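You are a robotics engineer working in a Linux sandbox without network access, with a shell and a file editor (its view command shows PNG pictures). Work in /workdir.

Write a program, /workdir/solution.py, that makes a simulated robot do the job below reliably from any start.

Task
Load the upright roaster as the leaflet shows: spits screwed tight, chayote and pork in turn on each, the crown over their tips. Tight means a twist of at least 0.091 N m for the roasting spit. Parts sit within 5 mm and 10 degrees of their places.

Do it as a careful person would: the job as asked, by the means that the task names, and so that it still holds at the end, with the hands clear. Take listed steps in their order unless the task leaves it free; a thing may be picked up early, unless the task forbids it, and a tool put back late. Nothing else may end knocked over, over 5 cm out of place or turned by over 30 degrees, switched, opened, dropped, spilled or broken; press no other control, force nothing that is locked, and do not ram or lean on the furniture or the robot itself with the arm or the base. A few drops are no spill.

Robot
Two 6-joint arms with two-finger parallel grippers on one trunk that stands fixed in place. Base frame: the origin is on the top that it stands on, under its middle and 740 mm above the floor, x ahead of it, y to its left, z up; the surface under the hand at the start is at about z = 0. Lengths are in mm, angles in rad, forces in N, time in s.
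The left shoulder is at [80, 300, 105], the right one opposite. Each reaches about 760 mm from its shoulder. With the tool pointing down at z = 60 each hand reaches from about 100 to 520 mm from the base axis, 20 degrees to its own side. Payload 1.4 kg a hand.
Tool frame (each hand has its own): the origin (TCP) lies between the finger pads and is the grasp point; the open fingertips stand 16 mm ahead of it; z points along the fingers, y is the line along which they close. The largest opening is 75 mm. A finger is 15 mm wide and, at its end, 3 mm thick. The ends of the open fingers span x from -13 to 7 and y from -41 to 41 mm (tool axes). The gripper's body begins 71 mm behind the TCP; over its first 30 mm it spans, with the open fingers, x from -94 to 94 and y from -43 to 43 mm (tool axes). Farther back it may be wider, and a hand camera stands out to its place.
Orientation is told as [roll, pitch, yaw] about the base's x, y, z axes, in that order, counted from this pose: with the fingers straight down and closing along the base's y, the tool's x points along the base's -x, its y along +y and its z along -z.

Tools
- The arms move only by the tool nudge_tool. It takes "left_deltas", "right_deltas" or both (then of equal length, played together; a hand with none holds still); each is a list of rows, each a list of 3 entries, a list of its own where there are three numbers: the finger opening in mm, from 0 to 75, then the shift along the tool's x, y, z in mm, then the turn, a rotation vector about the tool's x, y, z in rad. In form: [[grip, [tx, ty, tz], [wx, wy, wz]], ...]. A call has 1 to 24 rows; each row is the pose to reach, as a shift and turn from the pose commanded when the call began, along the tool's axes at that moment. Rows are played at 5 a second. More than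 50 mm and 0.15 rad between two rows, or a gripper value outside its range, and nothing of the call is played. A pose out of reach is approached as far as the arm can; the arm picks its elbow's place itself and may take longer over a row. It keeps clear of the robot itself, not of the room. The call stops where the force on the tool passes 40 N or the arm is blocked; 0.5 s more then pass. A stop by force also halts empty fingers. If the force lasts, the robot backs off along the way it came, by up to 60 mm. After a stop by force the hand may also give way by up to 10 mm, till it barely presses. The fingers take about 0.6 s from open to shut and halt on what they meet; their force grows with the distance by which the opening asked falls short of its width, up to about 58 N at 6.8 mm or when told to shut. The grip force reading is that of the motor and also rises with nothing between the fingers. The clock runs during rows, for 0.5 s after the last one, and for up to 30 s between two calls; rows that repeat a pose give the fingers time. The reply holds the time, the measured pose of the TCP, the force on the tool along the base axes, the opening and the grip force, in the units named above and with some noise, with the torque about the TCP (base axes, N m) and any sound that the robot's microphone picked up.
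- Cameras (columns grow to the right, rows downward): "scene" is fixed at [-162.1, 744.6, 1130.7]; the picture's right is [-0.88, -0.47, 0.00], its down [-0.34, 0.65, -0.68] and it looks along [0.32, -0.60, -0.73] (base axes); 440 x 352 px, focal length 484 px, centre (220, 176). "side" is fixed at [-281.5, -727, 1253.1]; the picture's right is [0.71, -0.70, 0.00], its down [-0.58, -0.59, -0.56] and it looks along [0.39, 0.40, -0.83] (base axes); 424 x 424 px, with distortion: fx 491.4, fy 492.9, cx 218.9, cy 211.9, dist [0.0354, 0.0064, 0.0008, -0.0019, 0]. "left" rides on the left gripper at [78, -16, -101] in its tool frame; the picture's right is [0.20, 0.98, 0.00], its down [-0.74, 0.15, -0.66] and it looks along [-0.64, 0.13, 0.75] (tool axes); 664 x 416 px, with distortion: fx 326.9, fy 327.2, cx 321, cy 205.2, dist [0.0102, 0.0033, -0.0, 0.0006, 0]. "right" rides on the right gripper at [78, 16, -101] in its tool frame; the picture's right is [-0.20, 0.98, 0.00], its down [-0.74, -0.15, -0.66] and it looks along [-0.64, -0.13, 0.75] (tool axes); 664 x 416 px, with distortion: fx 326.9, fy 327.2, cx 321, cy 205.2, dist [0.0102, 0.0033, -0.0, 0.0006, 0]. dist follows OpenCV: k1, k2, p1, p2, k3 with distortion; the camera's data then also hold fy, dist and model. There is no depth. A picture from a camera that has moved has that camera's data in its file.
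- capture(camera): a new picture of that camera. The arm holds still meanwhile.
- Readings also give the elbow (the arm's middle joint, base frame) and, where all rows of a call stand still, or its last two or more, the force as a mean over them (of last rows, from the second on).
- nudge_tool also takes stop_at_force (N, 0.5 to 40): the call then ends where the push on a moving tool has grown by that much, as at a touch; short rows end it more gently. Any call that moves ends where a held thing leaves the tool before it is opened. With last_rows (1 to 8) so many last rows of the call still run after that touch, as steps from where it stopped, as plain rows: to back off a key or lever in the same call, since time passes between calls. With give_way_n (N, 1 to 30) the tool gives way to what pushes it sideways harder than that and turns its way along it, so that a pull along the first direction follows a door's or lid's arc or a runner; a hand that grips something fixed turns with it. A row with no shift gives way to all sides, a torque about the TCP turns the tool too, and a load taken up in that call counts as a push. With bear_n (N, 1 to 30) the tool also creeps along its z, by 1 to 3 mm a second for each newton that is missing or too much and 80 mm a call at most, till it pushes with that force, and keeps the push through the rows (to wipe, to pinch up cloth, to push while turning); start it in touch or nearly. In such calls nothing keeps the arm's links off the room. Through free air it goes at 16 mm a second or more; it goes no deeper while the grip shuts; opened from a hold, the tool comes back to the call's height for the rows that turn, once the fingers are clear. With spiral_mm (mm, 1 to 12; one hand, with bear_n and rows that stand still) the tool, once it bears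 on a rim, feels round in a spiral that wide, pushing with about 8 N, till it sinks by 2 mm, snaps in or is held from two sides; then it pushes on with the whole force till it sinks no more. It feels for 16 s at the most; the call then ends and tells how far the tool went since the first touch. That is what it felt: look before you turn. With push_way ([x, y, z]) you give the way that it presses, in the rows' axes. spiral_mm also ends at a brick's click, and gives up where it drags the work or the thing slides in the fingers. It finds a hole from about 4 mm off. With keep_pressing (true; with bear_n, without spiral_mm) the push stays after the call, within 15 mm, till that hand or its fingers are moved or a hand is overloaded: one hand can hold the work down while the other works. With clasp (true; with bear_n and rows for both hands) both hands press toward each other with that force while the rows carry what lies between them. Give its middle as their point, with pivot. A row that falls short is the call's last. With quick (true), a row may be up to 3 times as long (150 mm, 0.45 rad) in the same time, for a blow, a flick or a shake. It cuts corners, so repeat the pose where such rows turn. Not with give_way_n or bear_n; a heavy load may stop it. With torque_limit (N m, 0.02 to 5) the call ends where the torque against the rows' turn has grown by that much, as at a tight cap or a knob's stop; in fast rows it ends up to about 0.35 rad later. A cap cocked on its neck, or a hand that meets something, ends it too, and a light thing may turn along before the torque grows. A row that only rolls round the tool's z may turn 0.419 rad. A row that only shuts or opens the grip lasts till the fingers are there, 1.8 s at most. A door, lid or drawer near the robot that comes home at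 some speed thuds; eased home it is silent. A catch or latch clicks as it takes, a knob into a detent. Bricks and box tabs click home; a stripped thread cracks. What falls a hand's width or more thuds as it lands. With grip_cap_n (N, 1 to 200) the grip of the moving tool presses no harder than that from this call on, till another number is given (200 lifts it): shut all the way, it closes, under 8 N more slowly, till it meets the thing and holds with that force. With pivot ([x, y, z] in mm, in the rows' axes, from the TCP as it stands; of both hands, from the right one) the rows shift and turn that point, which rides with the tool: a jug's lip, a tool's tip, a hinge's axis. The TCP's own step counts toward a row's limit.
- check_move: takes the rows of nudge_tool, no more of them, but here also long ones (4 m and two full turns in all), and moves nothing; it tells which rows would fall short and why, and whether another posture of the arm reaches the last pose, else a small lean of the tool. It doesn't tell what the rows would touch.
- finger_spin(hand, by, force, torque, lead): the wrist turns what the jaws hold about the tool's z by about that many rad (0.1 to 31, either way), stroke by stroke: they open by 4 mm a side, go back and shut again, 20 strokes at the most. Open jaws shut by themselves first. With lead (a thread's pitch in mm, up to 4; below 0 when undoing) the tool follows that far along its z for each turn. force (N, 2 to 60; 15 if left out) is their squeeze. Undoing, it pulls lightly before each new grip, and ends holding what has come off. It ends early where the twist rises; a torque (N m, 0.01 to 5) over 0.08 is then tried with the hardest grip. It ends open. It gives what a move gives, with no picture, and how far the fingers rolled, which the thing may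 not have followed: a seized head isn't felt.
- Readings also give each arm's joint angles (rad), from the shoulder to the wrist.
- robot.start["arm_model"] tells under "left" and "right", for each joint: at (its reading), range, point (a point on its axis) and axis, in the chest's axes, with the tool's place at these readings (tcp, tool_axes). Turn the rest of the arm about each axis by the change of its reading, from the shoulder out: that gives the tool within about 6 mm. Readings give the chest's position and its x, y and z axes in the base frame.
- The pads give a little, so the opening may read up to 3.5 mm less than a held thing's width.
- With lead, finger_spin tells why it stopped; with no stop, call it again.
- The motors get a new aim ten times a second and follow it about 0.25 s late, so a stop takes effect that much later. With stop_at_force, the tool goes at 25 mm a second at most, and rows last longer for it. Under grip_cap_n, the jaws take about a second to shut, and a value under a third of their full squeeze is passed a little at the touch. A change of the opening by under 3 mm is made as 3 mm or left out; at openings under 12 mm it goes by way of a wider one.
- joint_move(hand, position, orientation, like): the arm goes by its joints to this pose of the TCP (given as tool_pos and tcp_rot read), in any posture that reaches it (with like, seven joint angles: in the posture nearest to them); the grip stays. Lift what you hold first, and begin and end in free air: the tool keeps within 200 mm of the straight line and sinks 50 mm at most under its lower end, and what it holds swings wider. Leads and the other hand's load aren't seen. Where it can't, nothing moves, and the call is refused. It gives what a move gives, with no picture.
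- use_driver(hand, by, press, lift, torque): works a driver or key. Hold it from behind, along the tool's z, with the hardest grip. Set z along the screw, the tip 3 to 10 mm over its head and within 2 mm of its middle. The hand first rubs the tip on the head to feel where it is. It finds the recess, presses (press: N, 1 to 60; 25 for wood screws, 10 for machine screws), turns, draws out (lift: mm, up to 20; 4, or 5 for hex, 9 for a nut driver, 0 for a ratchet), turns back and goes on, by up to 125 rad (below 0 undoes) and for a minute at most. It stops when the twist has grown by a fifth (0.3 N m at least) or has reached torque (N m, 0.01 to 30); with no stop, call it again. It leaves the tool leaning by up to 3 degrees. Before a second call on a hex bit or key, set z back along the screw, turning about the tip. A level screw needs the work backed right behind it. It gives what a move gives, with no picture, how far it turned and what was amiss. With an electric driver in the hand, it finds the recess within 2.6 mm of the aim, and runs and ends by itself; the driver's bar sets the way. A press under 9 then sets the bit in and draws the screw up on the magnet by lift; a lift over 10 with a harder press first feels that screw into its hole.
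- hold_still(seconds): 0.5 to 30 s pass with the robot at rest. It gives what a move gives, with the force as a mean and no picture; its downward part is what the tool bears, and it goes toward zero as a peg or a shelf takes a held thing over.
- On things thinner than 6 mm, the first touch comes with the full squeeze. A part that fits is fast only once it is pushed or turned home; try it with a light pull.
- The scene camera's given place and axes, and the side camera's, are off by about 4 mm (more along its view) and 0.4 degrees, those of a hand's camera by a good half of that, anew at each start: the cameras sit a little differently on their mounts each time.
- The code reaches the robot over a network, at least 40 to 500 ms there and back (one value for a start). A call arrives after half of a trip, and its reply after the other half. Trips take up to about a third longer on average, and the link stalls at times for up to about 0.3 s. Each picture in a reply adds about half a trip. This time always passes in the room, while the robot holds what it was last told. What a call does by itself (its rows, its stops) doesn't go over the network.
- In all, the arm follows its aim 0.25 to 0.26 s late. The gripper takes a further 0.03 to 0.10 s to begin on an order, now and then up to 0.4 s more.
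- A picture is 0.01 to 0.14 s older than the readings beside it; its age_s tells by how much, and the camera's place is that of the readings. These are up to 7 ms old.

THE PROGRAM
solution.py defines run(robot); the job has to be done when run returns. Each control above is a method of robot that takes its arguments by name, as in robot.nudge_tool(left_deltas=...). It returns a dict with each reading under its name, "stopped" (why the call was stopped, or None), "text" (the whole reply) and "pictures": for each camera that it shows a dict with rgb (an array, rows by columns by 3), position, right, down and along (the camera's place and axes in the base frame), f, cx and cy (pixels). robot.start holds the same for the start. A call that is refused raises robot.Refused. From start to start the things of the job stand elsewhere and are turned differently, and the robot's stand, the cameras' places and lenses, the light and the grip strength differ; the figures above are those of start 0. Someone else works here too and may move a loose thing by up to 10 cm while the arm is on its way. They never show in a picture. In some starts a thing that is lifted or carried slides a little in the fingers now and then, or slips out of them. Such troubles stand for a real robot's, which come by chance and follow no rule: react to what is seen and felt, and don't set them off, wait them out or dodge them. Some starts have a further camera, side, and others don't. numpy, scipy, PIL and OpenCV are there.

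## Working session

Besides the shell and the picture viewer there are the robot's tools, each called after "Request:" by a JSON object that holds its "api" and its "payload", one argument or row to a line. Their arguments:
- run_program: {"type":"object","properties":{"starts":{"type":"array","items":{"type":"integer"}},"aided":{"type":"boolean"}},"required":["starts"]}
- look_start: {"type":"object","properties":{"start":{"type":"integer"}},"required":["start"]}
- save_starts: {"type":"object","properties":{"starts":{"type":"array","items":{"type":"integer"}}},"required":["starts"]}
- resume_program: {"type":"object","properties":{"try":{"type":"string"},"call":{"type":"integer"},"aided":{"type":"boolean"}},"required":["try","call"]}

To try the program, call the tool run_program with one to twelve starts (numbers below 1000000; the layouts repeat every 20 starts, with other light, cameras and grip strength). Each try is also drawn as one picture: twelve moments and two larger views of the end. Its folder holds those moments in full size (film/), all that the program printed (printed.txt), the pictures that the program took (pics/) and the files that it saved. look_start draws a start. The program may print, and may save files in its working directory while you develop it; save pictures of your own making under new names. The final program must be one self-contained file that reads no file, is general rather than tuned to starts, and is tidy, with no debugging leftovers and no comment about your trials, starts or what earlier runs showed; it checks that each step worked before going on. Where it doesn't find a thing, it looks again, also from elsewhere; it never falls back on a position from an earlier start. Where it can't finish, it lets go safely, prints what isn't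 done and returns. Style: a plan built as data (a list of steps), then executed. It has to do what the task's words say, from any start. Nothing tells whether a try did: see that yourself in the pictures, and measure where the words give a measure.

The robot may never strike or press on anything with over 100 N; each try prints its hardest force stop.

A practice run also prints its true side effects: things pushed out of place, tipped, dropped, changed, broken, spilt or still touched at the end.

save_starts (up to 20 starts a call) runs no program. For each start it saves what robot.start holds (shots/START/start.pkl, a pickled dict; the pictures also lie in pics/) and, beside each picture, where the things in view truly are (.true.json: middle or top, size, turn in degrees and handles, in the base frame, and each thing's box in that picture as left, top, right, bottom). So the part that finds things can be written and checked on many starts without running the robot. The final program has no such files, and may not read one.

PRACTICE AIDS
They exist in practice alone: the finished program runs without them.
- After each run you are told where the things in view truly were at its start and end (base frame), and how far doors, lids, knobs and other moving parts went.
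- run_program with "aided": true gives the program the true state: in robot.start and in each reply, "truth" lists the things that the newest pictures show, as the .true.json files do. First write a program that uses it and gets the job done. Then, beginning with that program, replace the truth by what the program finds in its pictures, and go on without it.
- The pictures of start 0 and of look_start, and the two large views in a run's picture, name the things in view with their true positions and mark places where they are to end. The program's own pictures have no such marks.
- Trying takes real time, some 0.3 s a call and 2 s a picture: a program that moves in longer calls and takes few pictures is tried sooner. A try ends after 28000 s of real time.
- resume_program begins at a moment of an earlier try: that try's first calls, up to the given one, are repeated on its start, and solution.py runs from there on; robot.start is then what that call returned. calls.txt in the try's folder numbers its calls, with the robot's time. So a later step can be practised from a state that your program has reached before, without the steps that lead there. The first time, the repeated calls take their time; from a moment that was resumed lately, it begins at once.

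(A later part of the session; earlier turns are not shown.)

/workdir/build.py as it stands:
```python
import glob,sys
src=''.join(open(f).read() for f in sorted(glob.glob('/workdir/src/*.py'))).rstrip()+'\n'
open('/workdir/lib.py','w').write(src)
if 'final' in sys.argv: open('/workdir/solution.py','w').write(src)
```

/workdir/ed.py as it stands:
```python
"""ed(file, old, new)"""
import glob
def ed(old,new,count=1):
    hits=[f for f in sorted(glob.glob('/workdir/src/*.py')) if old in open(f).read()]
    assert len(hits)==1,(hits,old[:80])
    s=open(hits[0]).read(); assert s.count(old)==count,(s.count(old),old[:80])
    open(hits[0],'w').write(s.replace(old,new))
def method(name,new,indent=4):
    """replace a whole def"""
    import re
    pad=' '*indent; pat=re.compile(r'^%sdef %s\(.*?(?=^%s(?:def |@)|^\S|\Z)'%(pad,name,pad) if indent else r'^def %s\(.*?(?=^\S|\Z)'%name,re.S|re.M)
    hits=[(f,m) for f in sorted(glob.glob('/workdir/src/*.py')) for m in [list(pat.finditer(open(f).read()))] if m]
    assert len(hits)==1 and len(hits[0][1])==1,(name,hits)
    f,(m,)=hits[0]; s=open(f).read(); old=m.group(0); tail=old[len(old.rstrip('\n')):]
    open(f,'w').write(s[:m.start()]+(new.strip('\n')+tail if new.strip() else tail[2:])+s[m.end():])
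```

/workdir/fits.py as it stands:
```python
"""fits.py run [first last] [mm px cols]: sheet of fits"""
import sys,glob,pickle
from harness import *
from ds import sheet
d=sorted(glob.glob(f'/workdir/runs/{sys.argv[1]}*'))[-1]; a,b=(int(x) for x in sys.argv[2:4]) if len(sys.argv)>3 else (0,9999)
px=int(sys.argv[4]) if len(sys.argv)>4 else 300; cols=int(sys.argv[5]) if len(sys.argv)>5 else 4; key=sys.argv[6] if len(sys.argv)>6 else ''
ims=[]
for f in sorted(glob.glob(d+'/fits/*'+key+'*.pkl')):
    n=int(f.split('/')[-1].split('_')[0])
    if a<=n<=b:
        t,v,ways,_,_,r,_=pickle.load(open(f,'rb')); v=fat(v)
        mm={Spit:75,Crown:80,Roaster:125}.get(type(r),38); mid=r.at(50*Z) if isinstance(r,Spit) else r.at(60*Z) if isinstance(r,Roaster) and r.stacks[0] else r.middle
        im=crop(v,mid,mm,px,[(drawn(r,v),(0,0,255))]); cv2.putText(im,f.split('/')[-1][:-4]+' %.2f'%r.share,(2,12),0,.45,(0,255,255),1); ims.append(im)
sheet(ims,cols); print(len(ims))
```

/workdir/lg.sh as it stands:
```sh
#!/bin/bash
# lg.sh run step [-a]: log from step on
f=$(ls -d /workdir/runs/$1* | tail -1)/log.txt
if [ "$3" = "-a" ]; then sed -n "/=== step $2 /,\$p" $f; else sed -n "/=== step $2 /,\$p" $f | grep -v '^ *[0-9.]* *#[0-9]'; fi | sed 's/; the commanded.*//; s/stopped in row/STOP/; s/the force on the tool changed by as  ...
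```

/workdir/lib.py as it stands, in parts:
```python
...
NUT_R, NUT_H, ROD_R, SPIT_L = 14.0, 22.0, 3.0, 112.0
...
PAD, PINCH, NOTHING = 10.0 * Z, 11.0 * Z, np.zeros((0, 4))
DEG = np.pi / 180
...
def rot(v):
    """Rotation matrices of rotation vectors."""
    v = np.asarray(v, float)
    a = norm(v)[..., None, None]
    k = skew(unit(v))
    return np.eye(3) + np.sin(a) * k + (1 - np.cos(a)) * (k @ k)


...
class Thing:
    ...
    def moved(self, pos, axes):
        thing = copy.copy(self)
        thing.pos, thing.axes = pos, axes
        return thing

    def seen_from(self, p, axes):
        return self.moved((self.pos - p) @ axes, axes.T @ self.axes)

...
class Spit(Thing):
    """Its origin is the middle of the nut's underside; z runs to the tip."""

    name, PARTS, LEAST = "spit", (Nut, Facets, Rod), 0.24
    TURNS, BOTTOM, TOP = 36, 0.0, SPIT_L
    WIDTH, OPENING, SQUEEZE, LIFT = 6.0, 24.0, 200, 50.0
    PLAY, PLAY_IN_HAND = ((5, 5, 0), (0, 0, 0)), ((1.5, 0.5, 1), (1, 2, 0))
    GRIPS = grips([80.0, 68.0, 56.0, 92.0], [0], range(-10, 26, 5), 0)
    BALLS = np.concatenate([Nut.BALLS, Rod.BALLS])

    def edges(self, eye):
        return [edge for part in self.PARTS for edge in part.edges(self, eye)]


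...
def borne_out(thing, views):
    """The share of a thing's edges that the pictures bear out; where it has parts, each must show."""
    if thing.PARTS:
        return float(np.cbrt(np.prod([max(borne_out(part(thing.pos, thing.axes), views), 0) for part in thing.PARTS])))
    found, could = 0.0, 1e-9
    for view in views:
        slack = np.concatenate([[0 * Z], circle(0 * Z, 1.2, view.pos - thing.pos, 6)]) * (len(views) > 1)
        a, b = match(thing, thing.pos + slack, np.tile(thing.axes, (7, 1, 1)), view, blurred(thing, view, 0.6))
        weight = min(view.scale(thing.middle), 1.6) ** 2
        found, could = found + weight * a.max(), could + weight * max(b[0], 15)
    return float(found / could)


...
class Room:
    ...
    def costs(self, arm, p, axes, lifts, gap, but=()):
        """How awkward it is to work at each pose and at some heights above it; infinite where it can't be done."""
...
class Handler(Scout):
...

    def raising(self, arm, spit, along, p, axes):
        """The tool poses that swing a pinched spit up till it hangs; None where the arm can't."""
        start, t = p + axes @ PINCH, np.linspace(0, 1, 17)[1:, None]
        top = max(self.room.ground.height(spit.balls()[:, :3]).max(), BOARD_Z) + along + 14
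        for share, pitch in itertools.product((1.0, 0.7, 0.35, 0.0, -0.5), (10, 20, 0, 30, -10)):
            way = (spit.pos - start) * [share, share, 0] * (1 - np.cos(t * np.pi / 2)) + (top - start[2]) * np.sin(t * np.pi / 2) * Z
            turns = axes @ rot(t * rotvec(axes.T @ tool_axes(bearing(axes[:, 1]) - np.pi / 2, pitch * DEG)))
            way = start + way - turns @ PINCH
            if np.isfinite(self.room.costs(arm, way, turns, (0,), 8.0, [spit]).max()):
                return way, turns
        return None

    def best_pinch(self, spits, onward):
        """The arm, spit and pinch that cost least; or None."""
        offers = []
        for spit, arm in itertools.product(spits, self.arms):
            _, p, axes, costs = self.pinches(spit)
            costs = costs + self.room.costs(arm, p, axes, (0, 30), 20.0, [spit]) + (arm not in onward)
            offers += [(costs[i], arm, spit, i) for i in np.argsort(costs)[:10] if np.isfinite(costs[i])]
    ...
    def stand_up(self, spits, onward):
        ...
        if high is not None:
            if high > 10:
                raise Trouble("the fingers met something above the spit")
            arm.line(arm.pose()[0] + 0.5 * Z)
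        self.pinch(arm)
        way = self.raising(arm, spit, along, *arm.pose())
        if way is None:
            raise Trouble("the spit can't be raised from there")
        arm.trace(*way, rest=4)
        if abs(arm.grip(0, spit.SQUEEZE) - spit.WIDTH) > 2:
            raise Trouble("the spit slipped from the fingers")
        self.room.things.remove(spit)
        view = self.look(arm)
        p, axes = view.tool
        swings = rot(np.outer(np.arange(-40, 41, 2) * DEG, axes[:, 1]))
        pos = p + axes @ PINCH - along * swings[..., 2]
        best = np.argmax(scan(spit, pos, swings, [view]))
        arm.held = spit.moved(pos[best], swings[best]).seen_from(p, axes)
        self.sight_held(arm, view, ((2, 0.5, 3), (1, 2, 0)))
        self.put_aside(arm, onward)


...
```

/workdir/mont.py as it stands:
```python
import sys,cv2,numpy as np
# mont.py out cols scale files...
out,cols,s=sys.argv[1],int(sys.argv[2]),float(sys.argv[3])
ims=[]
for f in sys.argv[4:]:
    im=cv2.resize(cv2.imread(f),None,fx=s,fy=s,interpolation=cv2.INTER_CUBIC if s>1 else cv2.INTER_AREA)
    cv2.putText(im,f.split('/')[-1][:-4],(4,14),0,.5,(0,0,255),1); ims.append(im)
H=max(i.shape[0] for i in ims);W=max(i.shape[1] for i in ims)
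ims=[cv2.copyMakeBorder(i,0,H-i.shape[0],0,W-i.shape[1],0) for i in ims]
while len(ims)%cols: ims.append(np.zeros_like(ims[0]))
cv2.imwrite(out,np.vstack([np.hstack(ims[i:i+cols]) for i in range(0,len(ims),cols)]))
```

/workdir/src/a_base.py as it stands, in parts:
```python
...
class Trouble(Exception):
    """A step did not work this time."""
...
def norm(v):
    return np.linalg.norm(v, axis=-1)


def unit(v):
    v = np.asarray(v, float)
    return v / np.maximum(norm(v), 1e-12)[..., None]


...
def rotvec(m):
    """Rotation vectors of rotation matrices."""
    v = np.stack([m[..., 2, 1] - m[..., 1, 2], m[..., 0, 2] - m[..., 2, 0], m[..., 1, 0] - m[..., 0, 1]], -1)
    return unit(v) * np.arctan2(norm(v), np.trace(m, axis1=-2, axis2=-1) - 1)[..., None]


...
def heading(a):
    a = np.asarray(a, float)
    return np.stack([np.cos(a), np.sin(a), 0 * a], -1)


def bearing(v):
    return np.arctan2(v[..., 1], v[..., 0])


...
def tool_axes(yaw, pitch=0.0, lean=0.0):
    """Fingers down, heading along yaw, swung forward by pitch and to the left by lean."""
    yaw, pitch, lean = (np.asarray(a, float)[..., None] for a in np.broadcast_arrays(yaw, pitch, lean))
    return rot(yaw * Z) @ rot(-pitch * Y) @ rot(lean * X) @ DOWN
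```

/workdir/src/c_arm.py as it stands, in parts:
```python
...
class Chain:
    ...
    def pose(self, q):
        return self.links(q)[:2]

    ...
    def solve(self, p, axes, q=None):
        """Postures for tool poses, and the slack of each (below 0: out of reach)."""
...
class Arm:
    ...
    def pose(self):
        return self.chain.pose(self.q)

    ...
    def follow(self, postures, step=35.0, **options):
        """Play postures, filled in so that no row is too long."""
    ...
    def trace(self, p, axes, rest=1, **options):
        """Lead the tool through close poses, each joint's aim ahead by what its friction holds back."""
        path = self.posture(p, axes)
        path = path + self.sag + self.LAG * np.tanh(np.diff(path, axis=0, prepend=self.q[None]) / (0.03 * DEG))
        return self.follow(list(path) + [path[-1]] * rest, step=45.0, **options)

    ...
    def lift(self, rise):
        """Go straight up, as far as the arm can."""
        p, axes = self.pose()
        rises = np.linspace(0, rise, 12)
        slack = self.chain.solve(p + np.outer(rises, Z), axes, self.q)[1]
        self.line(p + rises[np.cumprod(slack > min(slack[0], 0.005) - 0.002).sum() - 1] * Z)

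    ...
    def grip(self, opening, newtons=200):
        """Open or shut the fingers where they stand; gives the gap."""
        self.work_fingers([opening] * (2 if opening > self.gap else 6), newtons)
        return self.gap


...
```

Request:
{"api": "run_program", "payload": {
  "starts": [22],
  "aided": true
}}

```text
start 22: the program ran to its end; ended at 209 s after 109 calls; force stops 0; side effects: roaster spit is still touched; picture: runs/029_start22/film.png
truly, at the start (base frame, mm): roaster foot middle [387.0, 46.0, 11.0], turned -176.0 degrees; chayote round middle [238.0, 475.0, 19.0], turned -25.0 degrees; pork round middle [199.0, -327.0, 19.0], turned 166.0 degrees; chayote round middle [253.0, 351.0, 19.0], turned 149.0 degrees; pork round middle [324.0, -160.0, 19.0], turned -90.0 degrees; chayote round middle [165.0, 412.0, 9.0], turned 106.0 degrees; pork round middle [158.0, -207.0, 9.0], turned -154.0 degrees; chayote round middle [258.0, 273.0, 19.0], turned 103.0 degrees; pork round middle [393.0, -180.0, 19.0], turned -105.0 degrees; chayote round middle [180.0, 194.0, 9.0], turned 2.0 degrees; pork round middle [291.0, -361.0, 19.0], turned -172.0 degrees; chayote round middle [188.0, 258.0, 15.0], turned 63.0 degrees; pork round middle [355.0, -312.0, 19.0], turned 37.0 degrees; roaster crown middle [509.0, -249.0, 25.0], turned -135.0 degrees; roasting spit middle [340.0, 481.0, 15.0], turned 128.0 degrees; roasting spit middle [371.0, 336.0, 20.0], turned 81.0 degrees
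truly, at the end (base frame, mm): roaster foot middle [387.0, 46.0, 11.0], turned -176.0 degrees; chayote round middle [238.0, 475.0, 19.0], turned -25.0 degrees; pork round middle [199.0, -327.0, 19.0], turned 166.0 degrees; chayote round middle [253.0, 351.0, 19.0], turned 149.0 degrees; pork round middle [324.0, -160.0, 19.0], turned -90.0 degrees; chayote round middle [165.0, 412.0, 9.0], turned 106.0 degrees; pork round middle [158.0, -207.0, 9.0], turned -154.0 degrees; chayote round middle [258.0, 273.0, 19.0], turned 103.0 degrees; pork round middle [393.0, -180.0, 19.0], turned -105.0 degrees; chayote round middle [180.0, 194.0, 9.0], turned 2.0 degrees; pork round middle [291.0, -361.0, 19.0], turned -172.0 degrees; chayote round middle [188.0, 258.0, 15.0], turned 63.0 degrees; pork round middle [355.0, -312.0, 19.0], turned 37.0 degrees; roaster crown middle [509.0, -249.0, 25.0], turned -135.0 degrees; roasting spit middle [340.0, 481.0, 15.0], turned 128.0 degrees; roasting spit middle [371.0, 336.0, 20.0], turned 81.0 degrees
set spit 1 on its stud: the spit doesn't sit in the hand as it should
FAILED at 1 set spit 1 on its stud
end t=209 cpu=31
```

```bash
cd /workdir; ./lg.sh 029 0 | grep stock; ./lg.sh 029 1 -a; python3 fits.py 029 0 999 400 3
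```

```text
 146.9 > restock [view5,view7,view9] [388.7 44.7 0. ] 620
 146.9 stock chayo@[165.7 415.6 8.5] tilt0 yaw-0 share 0.68 vs truth [ 0.7 3.6 -0.5] tilt0 yaw106
 146.9 stock chayo@[188.4 258.5 13.3] tilt19 yaw-0 share 0.62 vs truth [ 0.4 0.5 -1.7] tilt20 yaw63
 146.9 stock chayo@[239.3 479.6 18.5] tilt0 yaw0 share 0.62 vs truth [ 1.3 4.6 -0.5] tilt0 yaw-25
 146.9 stock pork @[ 157.8 -210. 8.5] tilt0 yaw-0 share 0.62 vs truth [-0.2 -3. -0.5] tilt0 yaw-154
 146.9 stock chayo@[181.8 193.6 8.5] tilt0 yaw0 share 0.61 vs truth [ 1.8 -0.4 -0.5] tilt0 yaw2
 146.9 stock pork @[ 290. -365.7 18.5] tilt0 yaw0 share 0.60 vs truth [-1. -4.7 -0.5] tilt0 yaw-172
 146.9 stock chayo@[259.7 273.5 18.5] tilt0 yaw0 share 0.60 vs truth [ 1.7 0.5 -0.5] tilt0 yaw103
 146.9 stock pork @[ 355.5 -316.4 18.5] tilt0 yaw0 share 0.59 vs truth [ 0.5 -4.4 -0.5] tilt0 yaw37
 146.9 stock chayo@[254.3 353. 18.5] tilt0 yaw0 share 0.57 vs truth [ 1.3 2. -0.5] tilt0 yaw149
 146.9 stock pork @[ 394.5 -181.9 18.5] tilt0 yaw0 share 0.57 vs truth [ 1.5 -1.9 -0.5] tilt0 yaw-105
 146.9 stock pork @[ 325.8 -162.9 18.5] tilt0 yaw-0 share 0.57 vs truth [ 1.8 -2.9 -0.5] tilt0 yaw-90
 146.9 stock pork @[ 197.3 -331.2 18.5] tilt0 yaw-0 share 0.56 vs truth [-1.7 -4.2 -0.5] tilt0 yaw166
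 146.9 stock spit@[321.9 317.4 24. ] tilt96 yaw21 share 0.46 vs truth [ 2.7 1.8 -2. ] tilt97 yaw81
 146.9 stock crown@[ 504.3 -245.2 10. ] tilt0 yaw75 share 0.45 vs truth [-4.7 3.8 0. ] tilt0 yaw-135
 146.9 stock spit@[368.1 271.8 26.2] tilt96 yaw-22 share 0.44 
 146.9 stock spit@[395.1 471.3 24.2] tilt97 yaw171 share 0.39 vs truth [ 0.3 -0.7 2. ] tilt103 yaw128
 146.9 < restock None cpu22.9
 146.9 === step 1 set spit 1 on its stud call 92
 146.9 > set_spit 0
 146.9 > fetch Spit 0
 146.9 > loose Spit
 146.9 < loose [spit@[321.9 317.4 24. ] tilt96 yaw21,spit@[368.1 271.8 26.2] tilt96 yaw-22,spit@[395.1 471.3 24.2] tilt97 yaw171] cpu0.0
 146.9 > best_hold [] {right,left}
 146.9 > stand_up [spit@[321.9 317.4 24. ] tilt96 yaw21,spit@[368.1 271.8 26.2] tilt96 yaw-22,spit@[395.1 471.3 24.2] tilt97 yaw171] {right,left}
 146.9 > best_pinch [spit@[321.9 317.4 24. ] tilt96 yaw21,spit@[368.1 271.8 26.2] tilt96 yaw-22,spit@[395.1 471.3 24.2] tilt97 yaw171] {right,left}
 146.9 < best_pinch [left,spit@[368.1 271.8 26.2] tilt96 yaw-22,25] cpu0.3
 176.9 #93 nudge r 24 p [ 187.8 -489.9 149.8] F [ 1.9 -1.5 0.6] Tz 0.02 gap 75.1 0.1 
 176.9 > peek left [456.8 236.2 67.2] arr arr
 180.4 #94 nudge l 14 p [429.4 221.1 67.5] F [-4.5 1.5 -0.4] Tz 0.03 gap 75.1 0.1 
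 180.4 < peek view95 cpu0.1
 180.4 > sight spit@[368.1 271.8 26.2] tilt96 yaw-22 view95 [[4,4,0],[0,0,3]]
 180.4 fit fits/095_001_spit spit@[365.8 273.9 26.2] tilt96 yaw-22 moved [-2.4 2.1 0. ] turn [ 0. -0. -0.4] share 0.41 
 182.1 #96 nudge l 4 p [450.6 239.2 54.4] F [ 4.9 -0.9 0.3] Tz 0.02 gap 19.4 0.1 
 182.1 > settle [454.2 237.7 57.2] arr [ 0. 0. 11.]
 183.3 #97 nudge l 3 p [452.4 237.9 55. ] F [-1.7 0.6 -1.9] Tz 0.03 gap 19.4 0.0 
 183.3 > lower [454.2 237.7 27.2] arr 8.00 5.00
 184.9 #98 nudge l 5 {'stop_at_force': 8} p [451.3 237.3 32.7] F [ 2.5 -0.1 0.9] Tz 0.00 gap 19.4 0.1 
 187.5 #99 nudge l 12 {'stop_at_force': 4} p [452. 237. 26.4] F [-2.7 0.3 0.1] Tz 0.02 gap 19.4 0.0 STOP 10 (left hand): touch
 188.3 #100 joint l p [452.2 237. 26.6] F [-4.1 0.3 -0.1] Tz -0.01 gap 19.4 0.1 
 188.3 < lower 1.62 cpu0.0
 189.3 #101 nudge l 2 p [452.3 237.4 27.1] F [-1.6 -0.2 -0.3] Tz -0.01 gap 19.4 0.1 
 189.3 > pinch left
 191.1 #102 nudge l 5 {'grip_cap_n': 200} p [452.1 237.6 27.2] F [ 2.8 -0.3 0.7] Tz 0.03 gap 6.5 7.5 
 192.1 #103 nudge l 2 {'grip_cap_n': 200} p [452.1 237.6 27.2] F [ 2.6 -0.8 -0.3] Tz 0.00 gap 6.5 6.9 
 196.7 #104 nudge l 20 p [363.3 274.7 127.7] F [ 2.5 -0.5 0. ] Tz 0.00 gap 6.8 9.0 
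 203.3 #105 nudge l 6 {'grip_cap_n': 200} p [363.1 274.8 127.7] F [ 2.3 -0.4 0.3] Tz 0.01 gap 6.8 7.2 
 203.3 > sight_held left view106 [[2,0.50,3],[1,2,0]]
 203.3 fit fits/106_002_spit spit@[320.2 291.9 35.7] tilt31 yaw3 moved [-0.3 0.1 -0.1] turn [ 0.7 1.1 -0.2] share 0.00 
 203.3 < sight_held TROUBLE the spit doesn't sit in the hand as it should
 203.3 < stand_up TROUBLE the spit doesn't sit in the hand as it should
 203.3 < fetch TROUBLE the spit doesn't sit in the hand as it should
 203.3 < set_spit TROUBLE the spit doesn't sit in the hand as it should
 203.3 > recover
 205.0 #107 nudge l 4 p [364.1 275.3 148. ] F [-3.4 -0.3 -2.4] Tz 0.01 gap 6.8 8.1 
 205.0 > put_aside left
 205.0 > lay_down left spit@[370. 274.7 10. ] tilt0 yaw0
 208.9 #108 nudge l 16 p [362.9 269.9 135. ] F [ 2. -1.2 0.1] Tz -0.03 gap 6.8 8.0 
 208.9 > sight_held left view109
 208.9 fit fits/109_003_spit spit@[365.8 275.2 32.7] tilt1 yaw69 moved [2. 2.7 0.2] turn [ 1.3 -0.6 -0. ] share 0.00 
 208.9 < sight_held TROUBLE the spit doesn't sit in the hand as it should
 208.9 < lay_down TROUBLE the spit doesn't sit in the hand as it should
 208.9 < put_aside TROUBLE the spit doesn't sit in the hand as it should
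 208.9 < recover TROUBLE the spit doesn't sit in the hand as it should
3
```

```bash
cd /workdir; ls runs/029_start22/pics | tail -8; python3 mont.py v/b.png 2 1 runs/029_start22/pics/*106*.png runs/029_start22/pics/*109*.png 2>&1 | tail -1; ls runs/029_start22/film
```

```text
112_right.json
112_right.png
116_left.json
116_left.png
129_left.json
129_left.png
132_left.json
132_left.png

00_0s.png
01_6s.png
02_27s.png
03_41s.png
04_55s.png
05_69s.png
06_90s.png
07_104s.png
08_119s.png
09_133s.png
10_188s.png
11_209s.png
```

View /workdir/v/a.png

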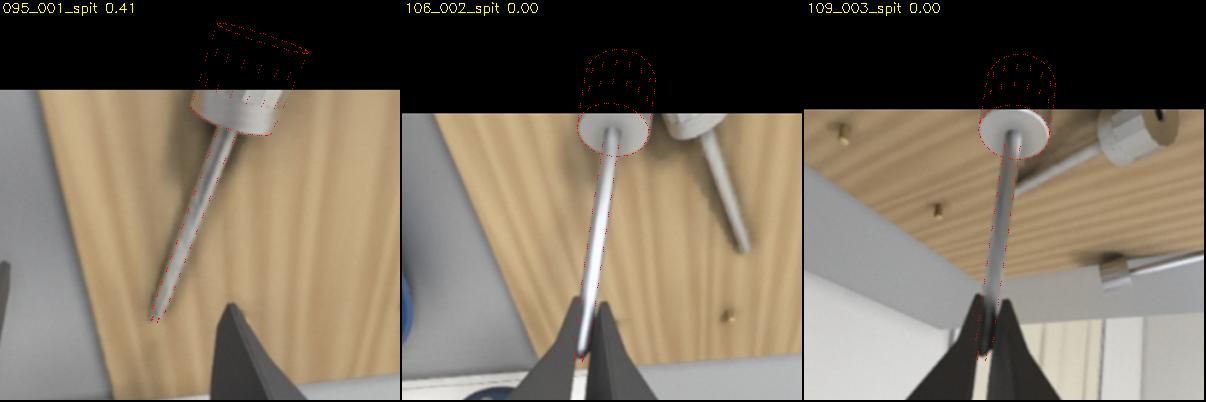

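```bash
cd /workdir
python3 - <<'E'
from ed import *
method('raising','''
    def raising(self, arm, spit, along, p, axes):
        """The tool poses that swing a pinched spit upright about its nut's edge; None where the arm can't.

        Where the hand can't get over the nut, the nut is dragged part of the way.
        """
        edge, t = spit.pos - NUT_R * Z, np.linspace(0, 1, 21)[1:, None]
        lever = p + axes @ PINCH - edge
        out, first = heading(bearing(lever)), np.arcsin(unit(lever)[2])
        angles = first + t * (92 * DEG + NUT_R / along - first)
        arc = edge + (norm(lever) - 3 * t) * (np.cos(angles) * out + np.sin(angles) * Z)
        for drag, pitch in itertools.product((0.0, 0.3, 0.6, 1.0), (0, 10, -10, 20, -20)):
            turns = axes @ rot(t * rotvec(axes.T @ tool_axes(bearing(axes[:, 1]) - np.pi / 2, pitch * DEG)))
            way = arc + drag * along * t ** 2 * out - turns @ PINCH
            if np.isfinite(self.room.costs(arm, way, turns, (0,), 8.0, [spit]).max()):
                return way, turns
        return None
''')
ed('''        arm.trace(*way, rest=4)
        if abs(arm.grip(0, spit.SQUEEZE) - spit.WIDTH) > 2:
            raise Trouble("the spit slipped from the fingers")
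        self.room.things.remove(spit)
''','''        self.room.things.remove(spit)
        arm.trace(*way, rest=2)
        arm.held = spit.moved(arm.pose()[0] + arm.pose()[1] @ PINCH - along * Z, np.eye(3)).seen_from(*arm.pose())
        arm.lift(15)
''')
ed("np.arange(-40, 41, 2)","np.arange(-50, 51, 2)")
ed("(Nut, Facets, Rod), 0.24","(Nut, Rod, Facets), 0.24")
ed('''        return float(np.cbrt(np.prod([max(borne_out(part(thing.pos, thing.axes), views), 0) for part in thing.PARTS])))
''','''        shares = [max(borne_out(part(thing.pos, thing.axes), views), 0) for part in thing.PARTS[:1 + len(views)]]
        return float(np.prod(shares) ** (1 / len(shares)))
''')
E
python3 build.py; echo '{"resume":["029_start22",92],"last":2,"tries":1}' > cfg.json
```

```text
(no output)
```

Request:
{"api": "resume_program", "payload": {
  "try": "runs/029_start22",
  "call": 92,
  "aided": true
}}

```text
start 22: the program ran to its end; ended at 338 s after 120 calls; force stops 0; side effects: none; picture: runs/030_start22/film.png
truly, at the start (base frame, mm): roaster foot middle [387.0, 46.0, 11.0], turned -176.0 degrees; chayote round middle [238.0, 475.0, 19.0], turned -25.0 degrees; pork round middle [199.0, -327.0, 19.0], turned 166.0 degrees; chayote round middle [253.0, 351.0, 19.0], turned 149.0 degrees; pork round middle [324.0, -160.0, 19.0], turned -90.0 degrees; chayote round middle [165.0, 412.0, 9.0], turned 106.0 degrees; pork round middle [158.0, -207.0, 9.0], turned -154.0 degrees; chayote round middle [258.0, 273.0, 19.0], turned 103.0 degrees; pork round middle [393.0, -180.0, 19.0], turned -105.0 degrees; chayote round middle [180.0, 194.0, 9.0], turned 2.0 degrees; pork round middle [291.0, -361.0, 19.0], turned -172.0 degrees; chayote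 round middle [188.0, 258.0, 15.0], turned 63.0 degrees; pork round middle [355.0, -312.0, 19.0], turned 37.0 degrees; roaster crown middle [509.0, -249.0, 25.0], turned -135.0 degrees; roasting spit middle [340.0, 481.0, 15.0], turned 128.0 degrees; roasting spit middle [371.0, 336.0, 20.0], turned 81.0 degrees
truly, at the end (base frame, mm): roaster foot middle [387.0, 46.0, 11.0], turned -176.0 degrees; chayote round middle [238.0, 475.0, 19.0], turned -25.0 degrees; pork round middle [199.0, -327.0, 19.0], turned 166.0 degrees; chayote round middle [253.0, 351.0, 19.0], turned 149.0 degrees; pork round middle [324.0, -160.0, 19.0], turned -90.0 degrees; chayote round middle [165.0, 412.0, 9.0], turned 106.0 degrees; pork round middle [158.0, -207.0, 9.0], turned -154.0 degrees; chayote round middle [258.0, 273.0, 19.0], turned 103.0 degrees; pork round middle [393.0, -180.0, 19.0], turned -105.0 degrees; chayote round middle [180.0, 194.0, 9.0], turned 2.0 degrees; pork round middle [291.0, -361.0, 19.0], turned -172.0 degrees; chayote round middle [188.0, 258.0, 15.0], turned 63.0 degrees; pork round middle [355.0, -312.0, 19.0], turned 37.0 degrees; roaster crown middle [509.0, -249.0, 25.0], turned -135.0 degrees; roasting spit middle [340.0, 481.0, 15.0], turned 128.0 degrees; roasting spit middle [373.0, 333.0, 20.0], turned -31.0 degrees
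set spit 1 on its stud: the nut doesn't go on its stud
FAILED at 1 set spit 1 on its stud
end t=338 cpu=12
```

```bash
cd /workdir; W=150 ./lg.sh 030 1 -a | sed -n '/> pinch/,$p' | head -120; python3 fits.py 030 0 150 300 4
```

```text
 166.0 > pinch left
 167.8 #102 nudge l 5 {'grip_cap_n': 200} p [453.5 237.3 28.6] F [-4.4 1. -0.1] Tz 0.00 gap 6.5 7.2 
 168.8 #103 nudge l 2 {'grip_cap_n': 200} p [453.5 237.3 28.6] F [-2.6 0.4 -0.2] Tz 0.03 gap 6.5 7.5 
 173.8 #104 nudge l 22 p [348.7 279.8 113. ] F [2.5 0.6 0.2] Tz 0.04 gap 6.8 8.1 
 175.0 #105 nudge l 3 p [350.1 279.8 126.4] F [-0.9 -0.6 -2.4] Tz -0.01 gap 6.8 8.0 
 175.0 > sight_held left view106 [[2,0.50,3],[1,2,0]]
 175.0 fit fits/106_002_spit spit@[306.2 297.3 32.2] tilt30 yaw3 moved [ 0.3 -0. -1.6] turn [ 0.5 0.3 -0.2] share 0.62 
 175.0 < sight_held spit@[306.2 297.3 32.2] tilt30 yaw3 cpu0.1
 175.0 > put_aside left {right,left}
 175.0 > best_hold [spit@[190. 14.7 0. ] tilt0 yaw0] {right,left}
 175.0 < best_hold [right,spit@[190. 14.7 0. ] tilt0 yaw0,[5,7]] cpu0.5
 175.0 > lay_down left spit@[190. 14.7 0. ] tilt0 yaw0
 180.7 #107 nudge l 21 p [194.2 30.2 130.9] F [ 1.3 -2. -0.6] Tz 0.07 gap 6.8 8.3 
 180.7 > sight_held left view108
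 180.7 fit fits/108_003_spit spit@[188.2 18.5 23.5] tilt1 yaw-89 moved [-1.1 -2.9 0.2] turn [-1.2 0.4 0. ] share 0.41 
 180.7 < sight_held spit@[188.2 18.5 23.5] tilt1 yaw-89 cpu0.1
 180.7 > settle [193.8 22.1 132.6] arr [45.9 0.1 97.6] 2.00
 182.1 #109 nudge l 3 p [195. 27.1 131.4] F [-1.2 2.5 -2.9] Tz 0.04 gap 6.8 8.4 
 182.1 > lower [193.8 22.1 107.6] arr 6.00 10.00
 183.6 #110 nudge l 4 {'stop_at_force': 8} p [194.2 28.8 112.9] F [-0.2 0. 0.7] Tz -0.05 gap 6.8 8.2 
 185.0 #111 nudge l 15 {'stop_at_force': 4} p [194.7 28.7 111.9] F [0.2 0.4 1. ] Tz 0.01 gap 6.8 8.0 STOP 4 (left hand): touch
 185.8 #112 joint l p [194.7 28.7 111.9] F [-0.1 -0.1 0.8] Tz 0.01 gap 6.8 7.9 
 185.8 < lower 4.76 cpu0.0
 185.8 > let_go left
 187.0 #113 nudge l 2 {'grip_cap_n': 200} p [194.7 28.7 112. ] F [0.1 0.4 0.6] Tz 0.00 gap 23.8 0.1 
 189.2 #114 nudge l 8 p [196.2 28.3 160.7] F [-2.4 1.1 -2.3] Tz 0.00 gap 23.8 0.2 
 189.2 < let_go spit@[188.8 17.4 4.7] tilt1 yaw-90 cpu0.0
 189.2 > loose Spit
 189.2 < loose [spit@[321.9 317.4 24. ] tilt96 yaw21,spit@[395.1 471.3 24.2] tilt97 yaw171,spit@[188.8 17.4 0. ] tilt0 yaw0] cpu0.0
 189.2 > best_hold [spit@[188.8 17.4 0. ] tilt0 yaw0] {right,left}
 189.2 < best_hold [right,spit@[188.8 17.4 0. ] tilt0 yaw0,[5,7]] cpu0.5
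 189.2 > take_hold right spit@[188.8 17.4 0. ] tilt0 yaw0 [5,7]
 195.1 #115 nudge l 24 p [191.8 490.2 148.8] F [0.7 2.7 1.1] Tz -0.05 gap 23.8 0.0 
 196.1 #116 nudge l 2 p [191.6 490.2 148.7] F [1.2 1.3 1.7] Tz -0.02 gap 23.8 0.1 
 196.1 > peek right [187.9 15. 139.7] arr arr
 201.4 #117 nudge r 23 p [185.4 12.6 142.1] F [-0.5 1.5 1.2] Tz 0.01 gap 75.1 0.2 
 201.4 < peek view118 cpu0.2
 201.4 > sight spit@[188.8 17.4 0. ] tilt0 yaw0 view118 [[5,5,0],[0,0,0]]
 201.4 fit fits/118_004_spit spit@[188.8 14.7 0. ] tilt0 yaw0 moved [ 0. -2.7 0. ] turn [0. 0. 0.] share 0.43 
 202.8 #119 nudge r 3 p [186.8 10.4 140.6] F [ 0.9 2.6 -0.3] Tz -0.03 gap 24.1 0.1 
 202.8 > settle [188. 12.2 139.7] arr [ 0. 0. 10.] 1.50
 204.4 #120 nudge r 5 p [188.2 12.7 143.2] F [-1.2 -2.7 -2.7] Tz 0.00 gap 24.1 0.0 
 206.1 #121 nudge r 5 p [192.4 10.8 142.1] F [-0.8 -1.9 -0.9] Tz -0.04 gap 24.1 0.2 
 207.3 #122 nudge r 3 p [194.8 10.5 141. ] F [-1.4 -2.9 -1.4] Tz -0.03 gap 24.1 0.1 
 207.3 > lower [188. 12.2 89.7] arr 5.00 0.00
 209.8 #123 nudge r 9 {'stop_at_force': 8} p [193.6 11. 96.4] F [-0.7 0.4 1.1] Tz 0.01 gap 24.1 0.1 
 211.6 #124 nudge r 6 {'stop_at_force': 4} p [194.1 12.1 91.5] F [-0.3 -1.2 1. ] Tz 0.00 gap 24.1 0.0 
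 213.6 #125 nudge r 6 {'grip_cap_n': 200} p [194.2 11.7 90.4] F [0.4 2.5 4.2] Tz -0.02 gap 6.1 49.3 
 215.2 #126 nudge r 5 p [192.7 11.1 113.4] F [-0.4 -0.5 -1.7] Tz 0.02 gap 6.1 50.1 
 215.2 < fetch right cpu3.0
 215.2 > best_turn right 0
 215.2 < best_turn 6 cpu0.0
 215.2 > line_up right 0 6 20.00 [[1.50,0.50,3],[1,2,0]]
 215.2 > peek right [389.4 -9.8 116.2] arr arr
 217.9 #127 nudge r 10 p [387. -9.3 151.4] F [-3.4 -3.4 -2.7] Tz -0.01 gap 6.1 50.1 
 217.9 < peek view128 cpu0.1
 217.9 > sight_held right view128 [[1.50,0.50,3],[1,2,0]]
 217.9 fit fits/128_005_spit spit@[384.3 -6.3 64.1] tilt1 yaw-26 moved [ 0. -1. 1.5] turn [ 0.5 -0.9 -0. ] share 0.59 
 217.9 < sight_held spit@[384.3 -6.3 64.1] tilt1 yaw-26 cpu0.1
 217.9 > sight roast@[388.7 44.7 0. ] tilt0 yaw-86 view128 [[3,3,0],[0,0,1.50]]
 217.9 fit fits/128_006_roast roast@[387.2 43.9 0. ] tilt0 yaw-86 moved [-1.5 -0.8 0. ] turn [0. 0. 0.1] share 0.74 vs truth [ 0.2 -2.1 0. ] tilt0 yaw
 217.9 > settle [383.4 -2.9 114.8] arr [18.9 -0.4 84.7] 1.50
 221.2 #129 nudge r 12 p [379.1 -1.5 111.9] F [ 0.8 1.4 -0.6] Tz 0.02 gap 6.1 50.2 
 222.9 #130 nudge r 5 p [384.5 -2.7 115.4] F [-2.1 -2.1 -1.8] Tz -0.01 gap 6.1 49.9 
 224.1 #131 nudge r 3 p [386.3 -4. 113.7] F [-4.2 -2.5 -3.4] Tz -0.03 gap 6.1 50.3 
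 225.3 #132 nudge r 3 p [386.3 -4.2 113.2] F [-2.3 -2.2 -1.8] Tz 0.00 gap 6.1 49.8 
 226.5 #133 nudge r 3 p [387. -3.9 114.1] F [-2.9 -0.8 -1.7] Tz 0.03 gap 6.1 50.5 
 226.5 > lower [383.4 -2.9 106.8] arr 8.00 8.00
 227.9 #134 nudge r 13 {'stop_at_force': 4} p [384.6 -5.5 109.9] F [3.1 3. 4.9] Tz -0.01 gap 6.1 50.3 STOP 4 (right hand): touch
 228.7 #135 joint r p [384.7 -5.5 109.9] F [-0.3 0.3 1.6] Tz 0.01 gap 6.1 50.0 
 228.7 < lower 2.08 cpu0.0
 229.7 #136 nudge r 2 p [391.5 -8.6 118.3] F [-4.3 -3.2 -3.5] Tz -0.02 gap 6.1 50.4 
 229.7 > line_up right 0 6 18.00 [[1.50,0.50,0],[1,2,0]]
 229.7 > peek right [389.3 -9. 114.9] arr arr
 231.2 #137 nudge r 4 p [394.2 -8.3 152. ] F [-3.9 -3.4 -3.3] Tz -0.04 gap 6.1 50.2 
 231.2 < peek view138 cpu0.1
 231.2 > sight_held right view138 [[1.50,0.50,0],[1,2,0]]
 231.2 fit fits/138_007_spit spit@[392.4 -4.5 62.5] tilt2 yaw-27 moved [1. 1.2 0. ] turn [ 0.9 -0.6 0. ] share 0.58 
 231.2 < sight_held spit@[392.4 -4.5 62.5] tilt2 yaw-27 cpu0.1
 231.2 > sight roast@[387.2 43.9 0. ] tilt0 yaw-86 view138 [[3,3,0],[0,0,1.50]]
 231.2 fit fits/138_008_roast roast@[388.6 42.8 0. ] tilt0 yaw-86 moved [ 1.5 -1.1 0. ] turn [ 0. 0. -0.2] share 0.74 vs truth [ 1.6 -3.2 0. ] tilt0 y
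 231.2 > settle [390.4 -10. 112.9] arr [17.8 -0.2 87.1] 0.60
 234.5 #139 nudge r 12 p [394.6 -10.5 115.5] F [0.3 0.7 0.4] Tz 0.01 gap 6.1 50.3 
 235.7 #140 nudge r 3 p [394.4 -10.7 111.9] F [1.7 1.2 0.9] Tz -0.01 gap 6.1 49.8 
 236.9 #141 nudge r 3 p [394.8 -10. 114.2] F [-3.4 -3.2 -2. ] Tz 0.01 gap 6.1 49.9 
 236.9 > lower [390.4 -10. 96.9] arr 20.00 2.00
 238.8 #142 nudge r 17 {'stop_at_force': 4} p [395.6 -9.1 108.1] F [-2.7 -3.2 -3.7] Tz 0.03 gap 6.1 50.3 STOP 6 (right hand): touch
 239.6 #143 joint r p [396.1 -8.4 108.8] F [-4. -3.4 -2.6] Tz -0.01 gap 6.1 49.9 
 239.6 < lower 10.95 cpu0.0
 240.9 #144 nudge r 3 p [397.1 -8.2 120. ] F [-4.5 -3.8 -2.2] Tz -0.01 gap 6.1 49.9 
 240.9 > line_up right 0 6 20.00 [[1.50,0.50,3],[1,2,0]]
 240.9 > peek right [390.4 -10. 116.9] arr arr
 242.3 #145 nudge r 4 p [410.3 4.2 119.7] F [-3. -3.2 -0.8] Tz 0.01 gap 6.1 49.7 
 242.3 < peek view146 cpu0.1
 242.3 > sight_held right view146 [[1.50,0.50,3],[1,2,0]]
 242.3 fit fits/146_009_spit spit@[405.9 4.3 32.8] tilt0 yaw-26 moved [-1.5 -1.3 2.9] turn [-0.6 0.4 -0. ] share 0.56 
 242.3 < sight_held spit@[405.9 4.3 32.8] tilt0 yaw-26 cpu0.1
 242.3 > sight roast@[388.6 42.8 0. ] tilt0 yaw-86 view146 [[3,3,0],[0,0,1.50]]
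 242.3 fit fits/146_010_roast roast@[388. 43. 0.] tilt0 yaw-86 moved [-0.6 0.3 0. ] turn [0. 0. 0.2] share 0.73 vs truth [ 1. -3. 0.] tilt0 yaw-176
 242.3 > settle [397. -15.3 114. ] arr [19.2 -0.1 83.8] 1.50
 244.9 #147 nudge r 8 p [401.1 -15.6 112.3] F [3.8 3.9 0.8] Tz -0.01 gap 6.1 49.8 
 246.1 #148 nudge r 3 p [401.3 -15.5 112.5] F [ 0.4 1.1 -1.2] Tz -0.05 gap 6.1 50.1 
 247.3 #149 nudge r 3 p [401.2 -15.8 114.9] F [4. 3. 1.1] Tz -0.04 gap 6.1 50.1 
 247.3 > lower [397. -15.3 106. ] arr 8.00 8.00
 249.9 #150 nudge r 15 {'stop_at_force': 4} p [401.7 -15.5 109.6] F [-3.2 -2.8 -2.1] Tz -0.01 gap 6.1 50.1 STOP 10 (right hand): touch
 250.7 #151 joint r p [401.8 -15.8 109.6] F [-1.8 -2.7 -1.9] Tz 0.02 gap 6.1 50.2 
 250.7 < lower 3.00 cpu0.0
 251.8 #152 nudge r 2 p [402.3 -16.1 116.9] F [-1. -0.9 -3.5] Tz -0.02 gap 6.1 50.4 
 251.8 > line_up right 0 6 18.00 [[1.50,0.50,0],[1,2,0]]
 251.8 > peek right [391. -9.2 115. ] arr arr
 253.5 #153 nudge r 5 p [397.3 -9.3 151.7] F [-3.2 -2.7 -4.2] Tz 0.02 gap 6.1 50.0 
 253.5 < peek view154 cpu0.1
 253.5 > sight_held right view154 [[1.50,0.50,0],[1,2,0]]
 253.5 fit fits/154_011_spit spit@[394.9 -5.7 62.2] tilt2 yaw-26 moved [1.8 1.5 0. ] turn [ 0.8 -0.7 0. ] share 0.58 
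 253.5 < sight_held spit@[394.9 -5.7 62.2] tilt2 yaw-26 cpu0.1
 253.5 > sight roast@[388. 43. 0.] tilt0 yaw-86 view154 [[3,3,0],[0,0,1.50]]
 253.5 fit fits/154_012_roast roast@[387. 44.1 0. ] tilt0 yaw-86 moved [-1. 1.1 0. ] turn [ 0. 0. -0.1] share 0.75 vs truth [ 0. -1.9 0. ] tilt0 yaw-1
 253.5 > settle [389.3 -8.5 113. ] arr [17.6 -0.3 87.3] 0.60
 256.8 #155 nudge r 12 p [392.3 -8.7 113.2] F [ 0.6 -0.7 -0.3] Tz 0.03 gap 6.1 50.1 
 258.0 #156 nudge r 3 p [394.7 -9.1 113.7] F [2.9 2.1 0.6] Tz 0.07 gap 6.1 50.5 
10
```

```bash
cd /workdir; cat > x_fric.py <<'E'
from harness import *
def main(job,log,S):
    rng=np.random.default_rng(1); D=[]
    for arm in job.arms:
        for place,yaw,pitch in (([330,arm.side*120,130],-35,12),([260,arm.side*330,90],10,0)):
            q0=arm.chain.solve(np.array(place,float),tool_axes(arm.side*yaw*DEG,pitch*DEG))[0]
            arm.follow([q0,q0,q0]); D.append((arm.name,'go',arm.aim.copy(),arm.q))
            x=np.zeros(6); d=np.ones(6)
            for i in range(45):
                d=np.where(rng.random(6)<.22,-d,d); d=np.where(np.abs(x)>2.5,-np.sign(x),d)
                x=x+d*rng.uniform(.05,.5,6)*[.6,.6,.6,1,1,1]
                arm.follow([q0+x*DEG]*(1 if i%2 else 2)); D.append((arm.name,'s',arm.aim.copy(),arm.q))
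        arm.follow([arm.parked])
    pickle.dump(D,open('fric.pkl','wb'))
E
echo '{"script":"x_fric"}' > cfg.json
```

```text
(no output)
```

Request:
{"api": "run_program", "payload": {
  "starts": [22,23,24]
}}

```text
start 22: the program ran to its end; ended at 177 s after 186 calls; force stops 0; side effects: none; picture: runs/031_start22/film.png
truly, at the start (base frame, mm): roaster foot middle [387.0, 46.0, 11.0], turned -176.0 degrees; chayote round middle [238.0, 475.0, 19.0], turned -25.0 degrees; pork round middle [199.0, -327.0, 19.0], turned 166.0 degrees; chayote round middle [253.0, 351.0, 19.0], turned 149.0 degrees; pork round middle [324.0, -160.0, 19.0], turned -90.0 degrees; chayote round middle [165.0, 412.0, 9.0], turned 106.0 degrees; pork round middle [158.0, -207.0, 9.0], turned -154.0 degrees; chayote round middle [258.0, 273.0, 19.0], turned 103.0 degrees; pork round middle [393.0, -180.0, 19.0], turned -105.0 degrees; chayote round middle [180.0, 194.0, 9.0], turned 2.0 degrees; pork round middle [291.0, -361.0, 19.0], turned -172.0 degrees; chayote round middle [188.0, 258.0, 15.0], turned 63.0 degrees; pork round middle [355.0, -312.0, 19.0], turned 37.0 degrees; roaster crown middle [509.0, -249.0, 25.0], turned -135.0 degrees; roasting spit middle [340.0, 481.0, 15.0], turned 128.0 degrees; roasting spit middle [371.0, 336.0, 20.0], turned 81.0 degrees
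truly, at the end (base frame, mm): roaster foot middle [387.0, 46.0, 11.0], turned -176.0 degrees; chayote round middle [238.0, 475.0, 19.0], turned -25.0 degrees; pork round middle [199.0, -327.0, 19.0], turned 166.0 degrees; chayote round middle [253.0, 351.0, 19.0], turned 149.0 degrees; pork round middle [324.0, -160.0, 19.0], turned -90.0 degrees; chayote round middle [165.0, 412.0, 9.0], turned 106.0 degrees; pork round middle [158.0, -207.0, 9.0], turned -154.0 degrees; chayote round middle [258.0, 273.0, 19.0], turned 103.0 degrees; pork round middle [393.0, -180.0, 19.0], turned -105.0 degrees; chayote round middle [180.0, 194.0, 9.0], turned 2.0 degrees; pork round middle [306.0, -307.0, 19.0], turned -169.0 degrees; chayote round middle [188.0, 258.0, 15.0], turned 63.0 degrees; pork round middle [355.0, -312.0, 19.0], turned 37.0 degrees; roaster crown middle [509.0, -249.0, 25.0], turned -135.0 degrees; roasting spit middle [340.0, 481.0, 15.0], turned 128.0 degrees; roasting spit middle [371.0, 336.0, 20.0], turned 81.0 degrees

start 23: the program ran to its end; ended at 195 s after 186 calls; force stops 0; side effects: none; picture: runs/031_start23/film.png
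truly, at the start (base frame, mm): roaster foot middle [335.0, -100.0, 11.0], turned -91.0 degrees; chayote round middle [281.0, 340.0, 15.0], turned 161.0 degrees; pork round middle [236.0, -377.0, 19.0], turned 75.0 degrees; chayote round middle [174.0, 118.0, 9.0], turned 90.0 degrees; pork round middle [324.0, -310.0, 19.0], turned -90.0 degrees; chayote round middle [239.0, 171.0, 19.0], turned -77.0 degrees; pork round middle [248.0, -499.0, 19.0], turned 140.0 degrees; chayote round middle [260.0, 96.0, 19.0], turned 17.0 degrees; pork round middle [324.0, -390.0, 19.0], turned -90.0 degrees; chayote round middle [156.0, 202.0, 9.0], turned -59.0 degrees; pork round middle [172.0, -520.0, 9.0], turned 13.0 degrees; chayote round middle [322.0, 184.0, 19.0], turned 8.0 degrees; pork round middle [388.0, -469.0, 19.0], turned 28.0 degrees; roaster crown middle [438.0, -346.0, 25.0], turned -59.0 degrees; roasting spit middle [446.0, 181.0, 20.0], turned 83.0 degrees; roasting spit middle [357.0, 309.0, 20.0], turned 93.0 degrees
truly, at the end (base frame, mm): roaster foot middle [335.0, -100.0, 11.0], turned -91.0 degrees; chayote round middle [281.0, 340.0, 15.0], turned 161.0 degrees; pork round middle [236.0, -377.0, 19.0], turned 75.0 degrees; chayote round middle [174.0, 118.0, 9.0], turned 90.0 degrees; pork round middle [324.0, -310.0, 19.0], turned -90.0 degrees; chayote round middle [239.0, 171.0, 19.0], turned -77.0 degrees; pork round middle [248.0, -499.0, 19.0], turned 140.0 degrees; chayote round middle [260.0, 96.0, 19.0], turned 17.0 degrees; pork round middle [324.0, -390.0, 19.0], turned -90.0 degrees; chayote round middle [156.0, 202.0, 9.0], turned -59.0 degrees; pork round middle [172.0, -520.0, 9.0], turned 13.0 degrees; chayote round middle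 [322.0, 184.0, 19.0], turned 8.0 degrees; pork round middle [388.0, -469.0, 19.0], turned 28.0 degrees; roaster crown middle [438.0, -346.0, 25.0], turned -59.0 degrees; roasting spit middle [446.0, 181.0, 20.0], turned 83.0 degrees; roasting spit middle [357.0, 309.0, 20.0], turned 93.0 degrees

start 24: the program ran to its end; ended at 181 s after 186 calls; force stops 0; side effects: none; picture: runs/031_start24/film.png
truly, at the start (base frame, mm): roaster foot middle [344.0, 55.0, 11.0], turned -90.0 degrees; chayote round middle [244.0, 430.0, 19.0], turned -90.0 degrees; pork round middle [262.0, -122.0, 19.0], turned -23.0 degrees; chayote round middle [307.0, 433.0, 19.0], turned 28.0 degrees; pork round middle [324.0, -160.0, 19.0], turned -90.0 degrees; chayote round middle [167.0, 191.0, 9.0], turned -58.0 degrees; pork round middle [189.0, -156.0, 15.0], turned -58.0 degrees; chayote round middle [148.0, 299.0, 9.0], turned -25.0 degrees; pork round middle [324.0, -240.0, 19.0], turned -90.0 degrees; chayote round middle [176.0, 460.0, 9.0], turned -155.0 degrees; pork round middle [184.0, -256.0, 14.0], turned -8.0 degrees; chayote round middle [256.0, 235.0, 19.0], turned -130.0 degrees; pork round middle [390.0, -333.0, 19.0], turned -123.0 degrees; roaster crown middle [422.0, -167.0, 25.0], turned -96.0 degrees; roasting spit middle [533.0, 296.0, 17.0], turned -1.0 degrees; roasting spit middle [400.0, 367.0, 20.0], turned 2.0 degrees
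truly, at the end (base frame, mm): roaster foot middle [344.0, 55.0, 11.0], turned -90.0 degrees; chayote round middle [244.0, 430.0, 19.0], turned -90.0 degrees; pork round middle [262.0, -122.0, 19.0], turned -23.0 degrees; chayote round middle [307.0, 433.0, 19.0], turned 28.0 degrees; pork round middle [324.0, -160.0, 19.0], turned -90.0 degrees; chayote round middle [167.0, 191.0, 9.0], turned -58.0 degrees; pork round middle [189.0, -156.0, 15.0], turned -58.0 degrees; chayote round middle [148.0, 299.0, 9.0], turned -25.0 degrees; pork round middle [324.0, -240.0, 19.0], turned -90.0 degrees; chayote round middle [176.0, 460.0, 9.0], turned -155.0 degrees; pork round middle [184.0, -256.0, 14.0], turned -8.0 degrees; chayote round middle [256.0, 235.0, 19.0], turned -130.0 degrees; pork round middle [390.0, -333.0, 19.0], turned -123.0 degrees; roaster crown middle [422.0, -167.0, 25.0], turned -96.0 degrees; roasting spit middle [533.0, 296.0, 17.0], turned -1.0 degrees; roasting spit middle [400.0, 367.0, 20.0], turned 2.0 degrees
```

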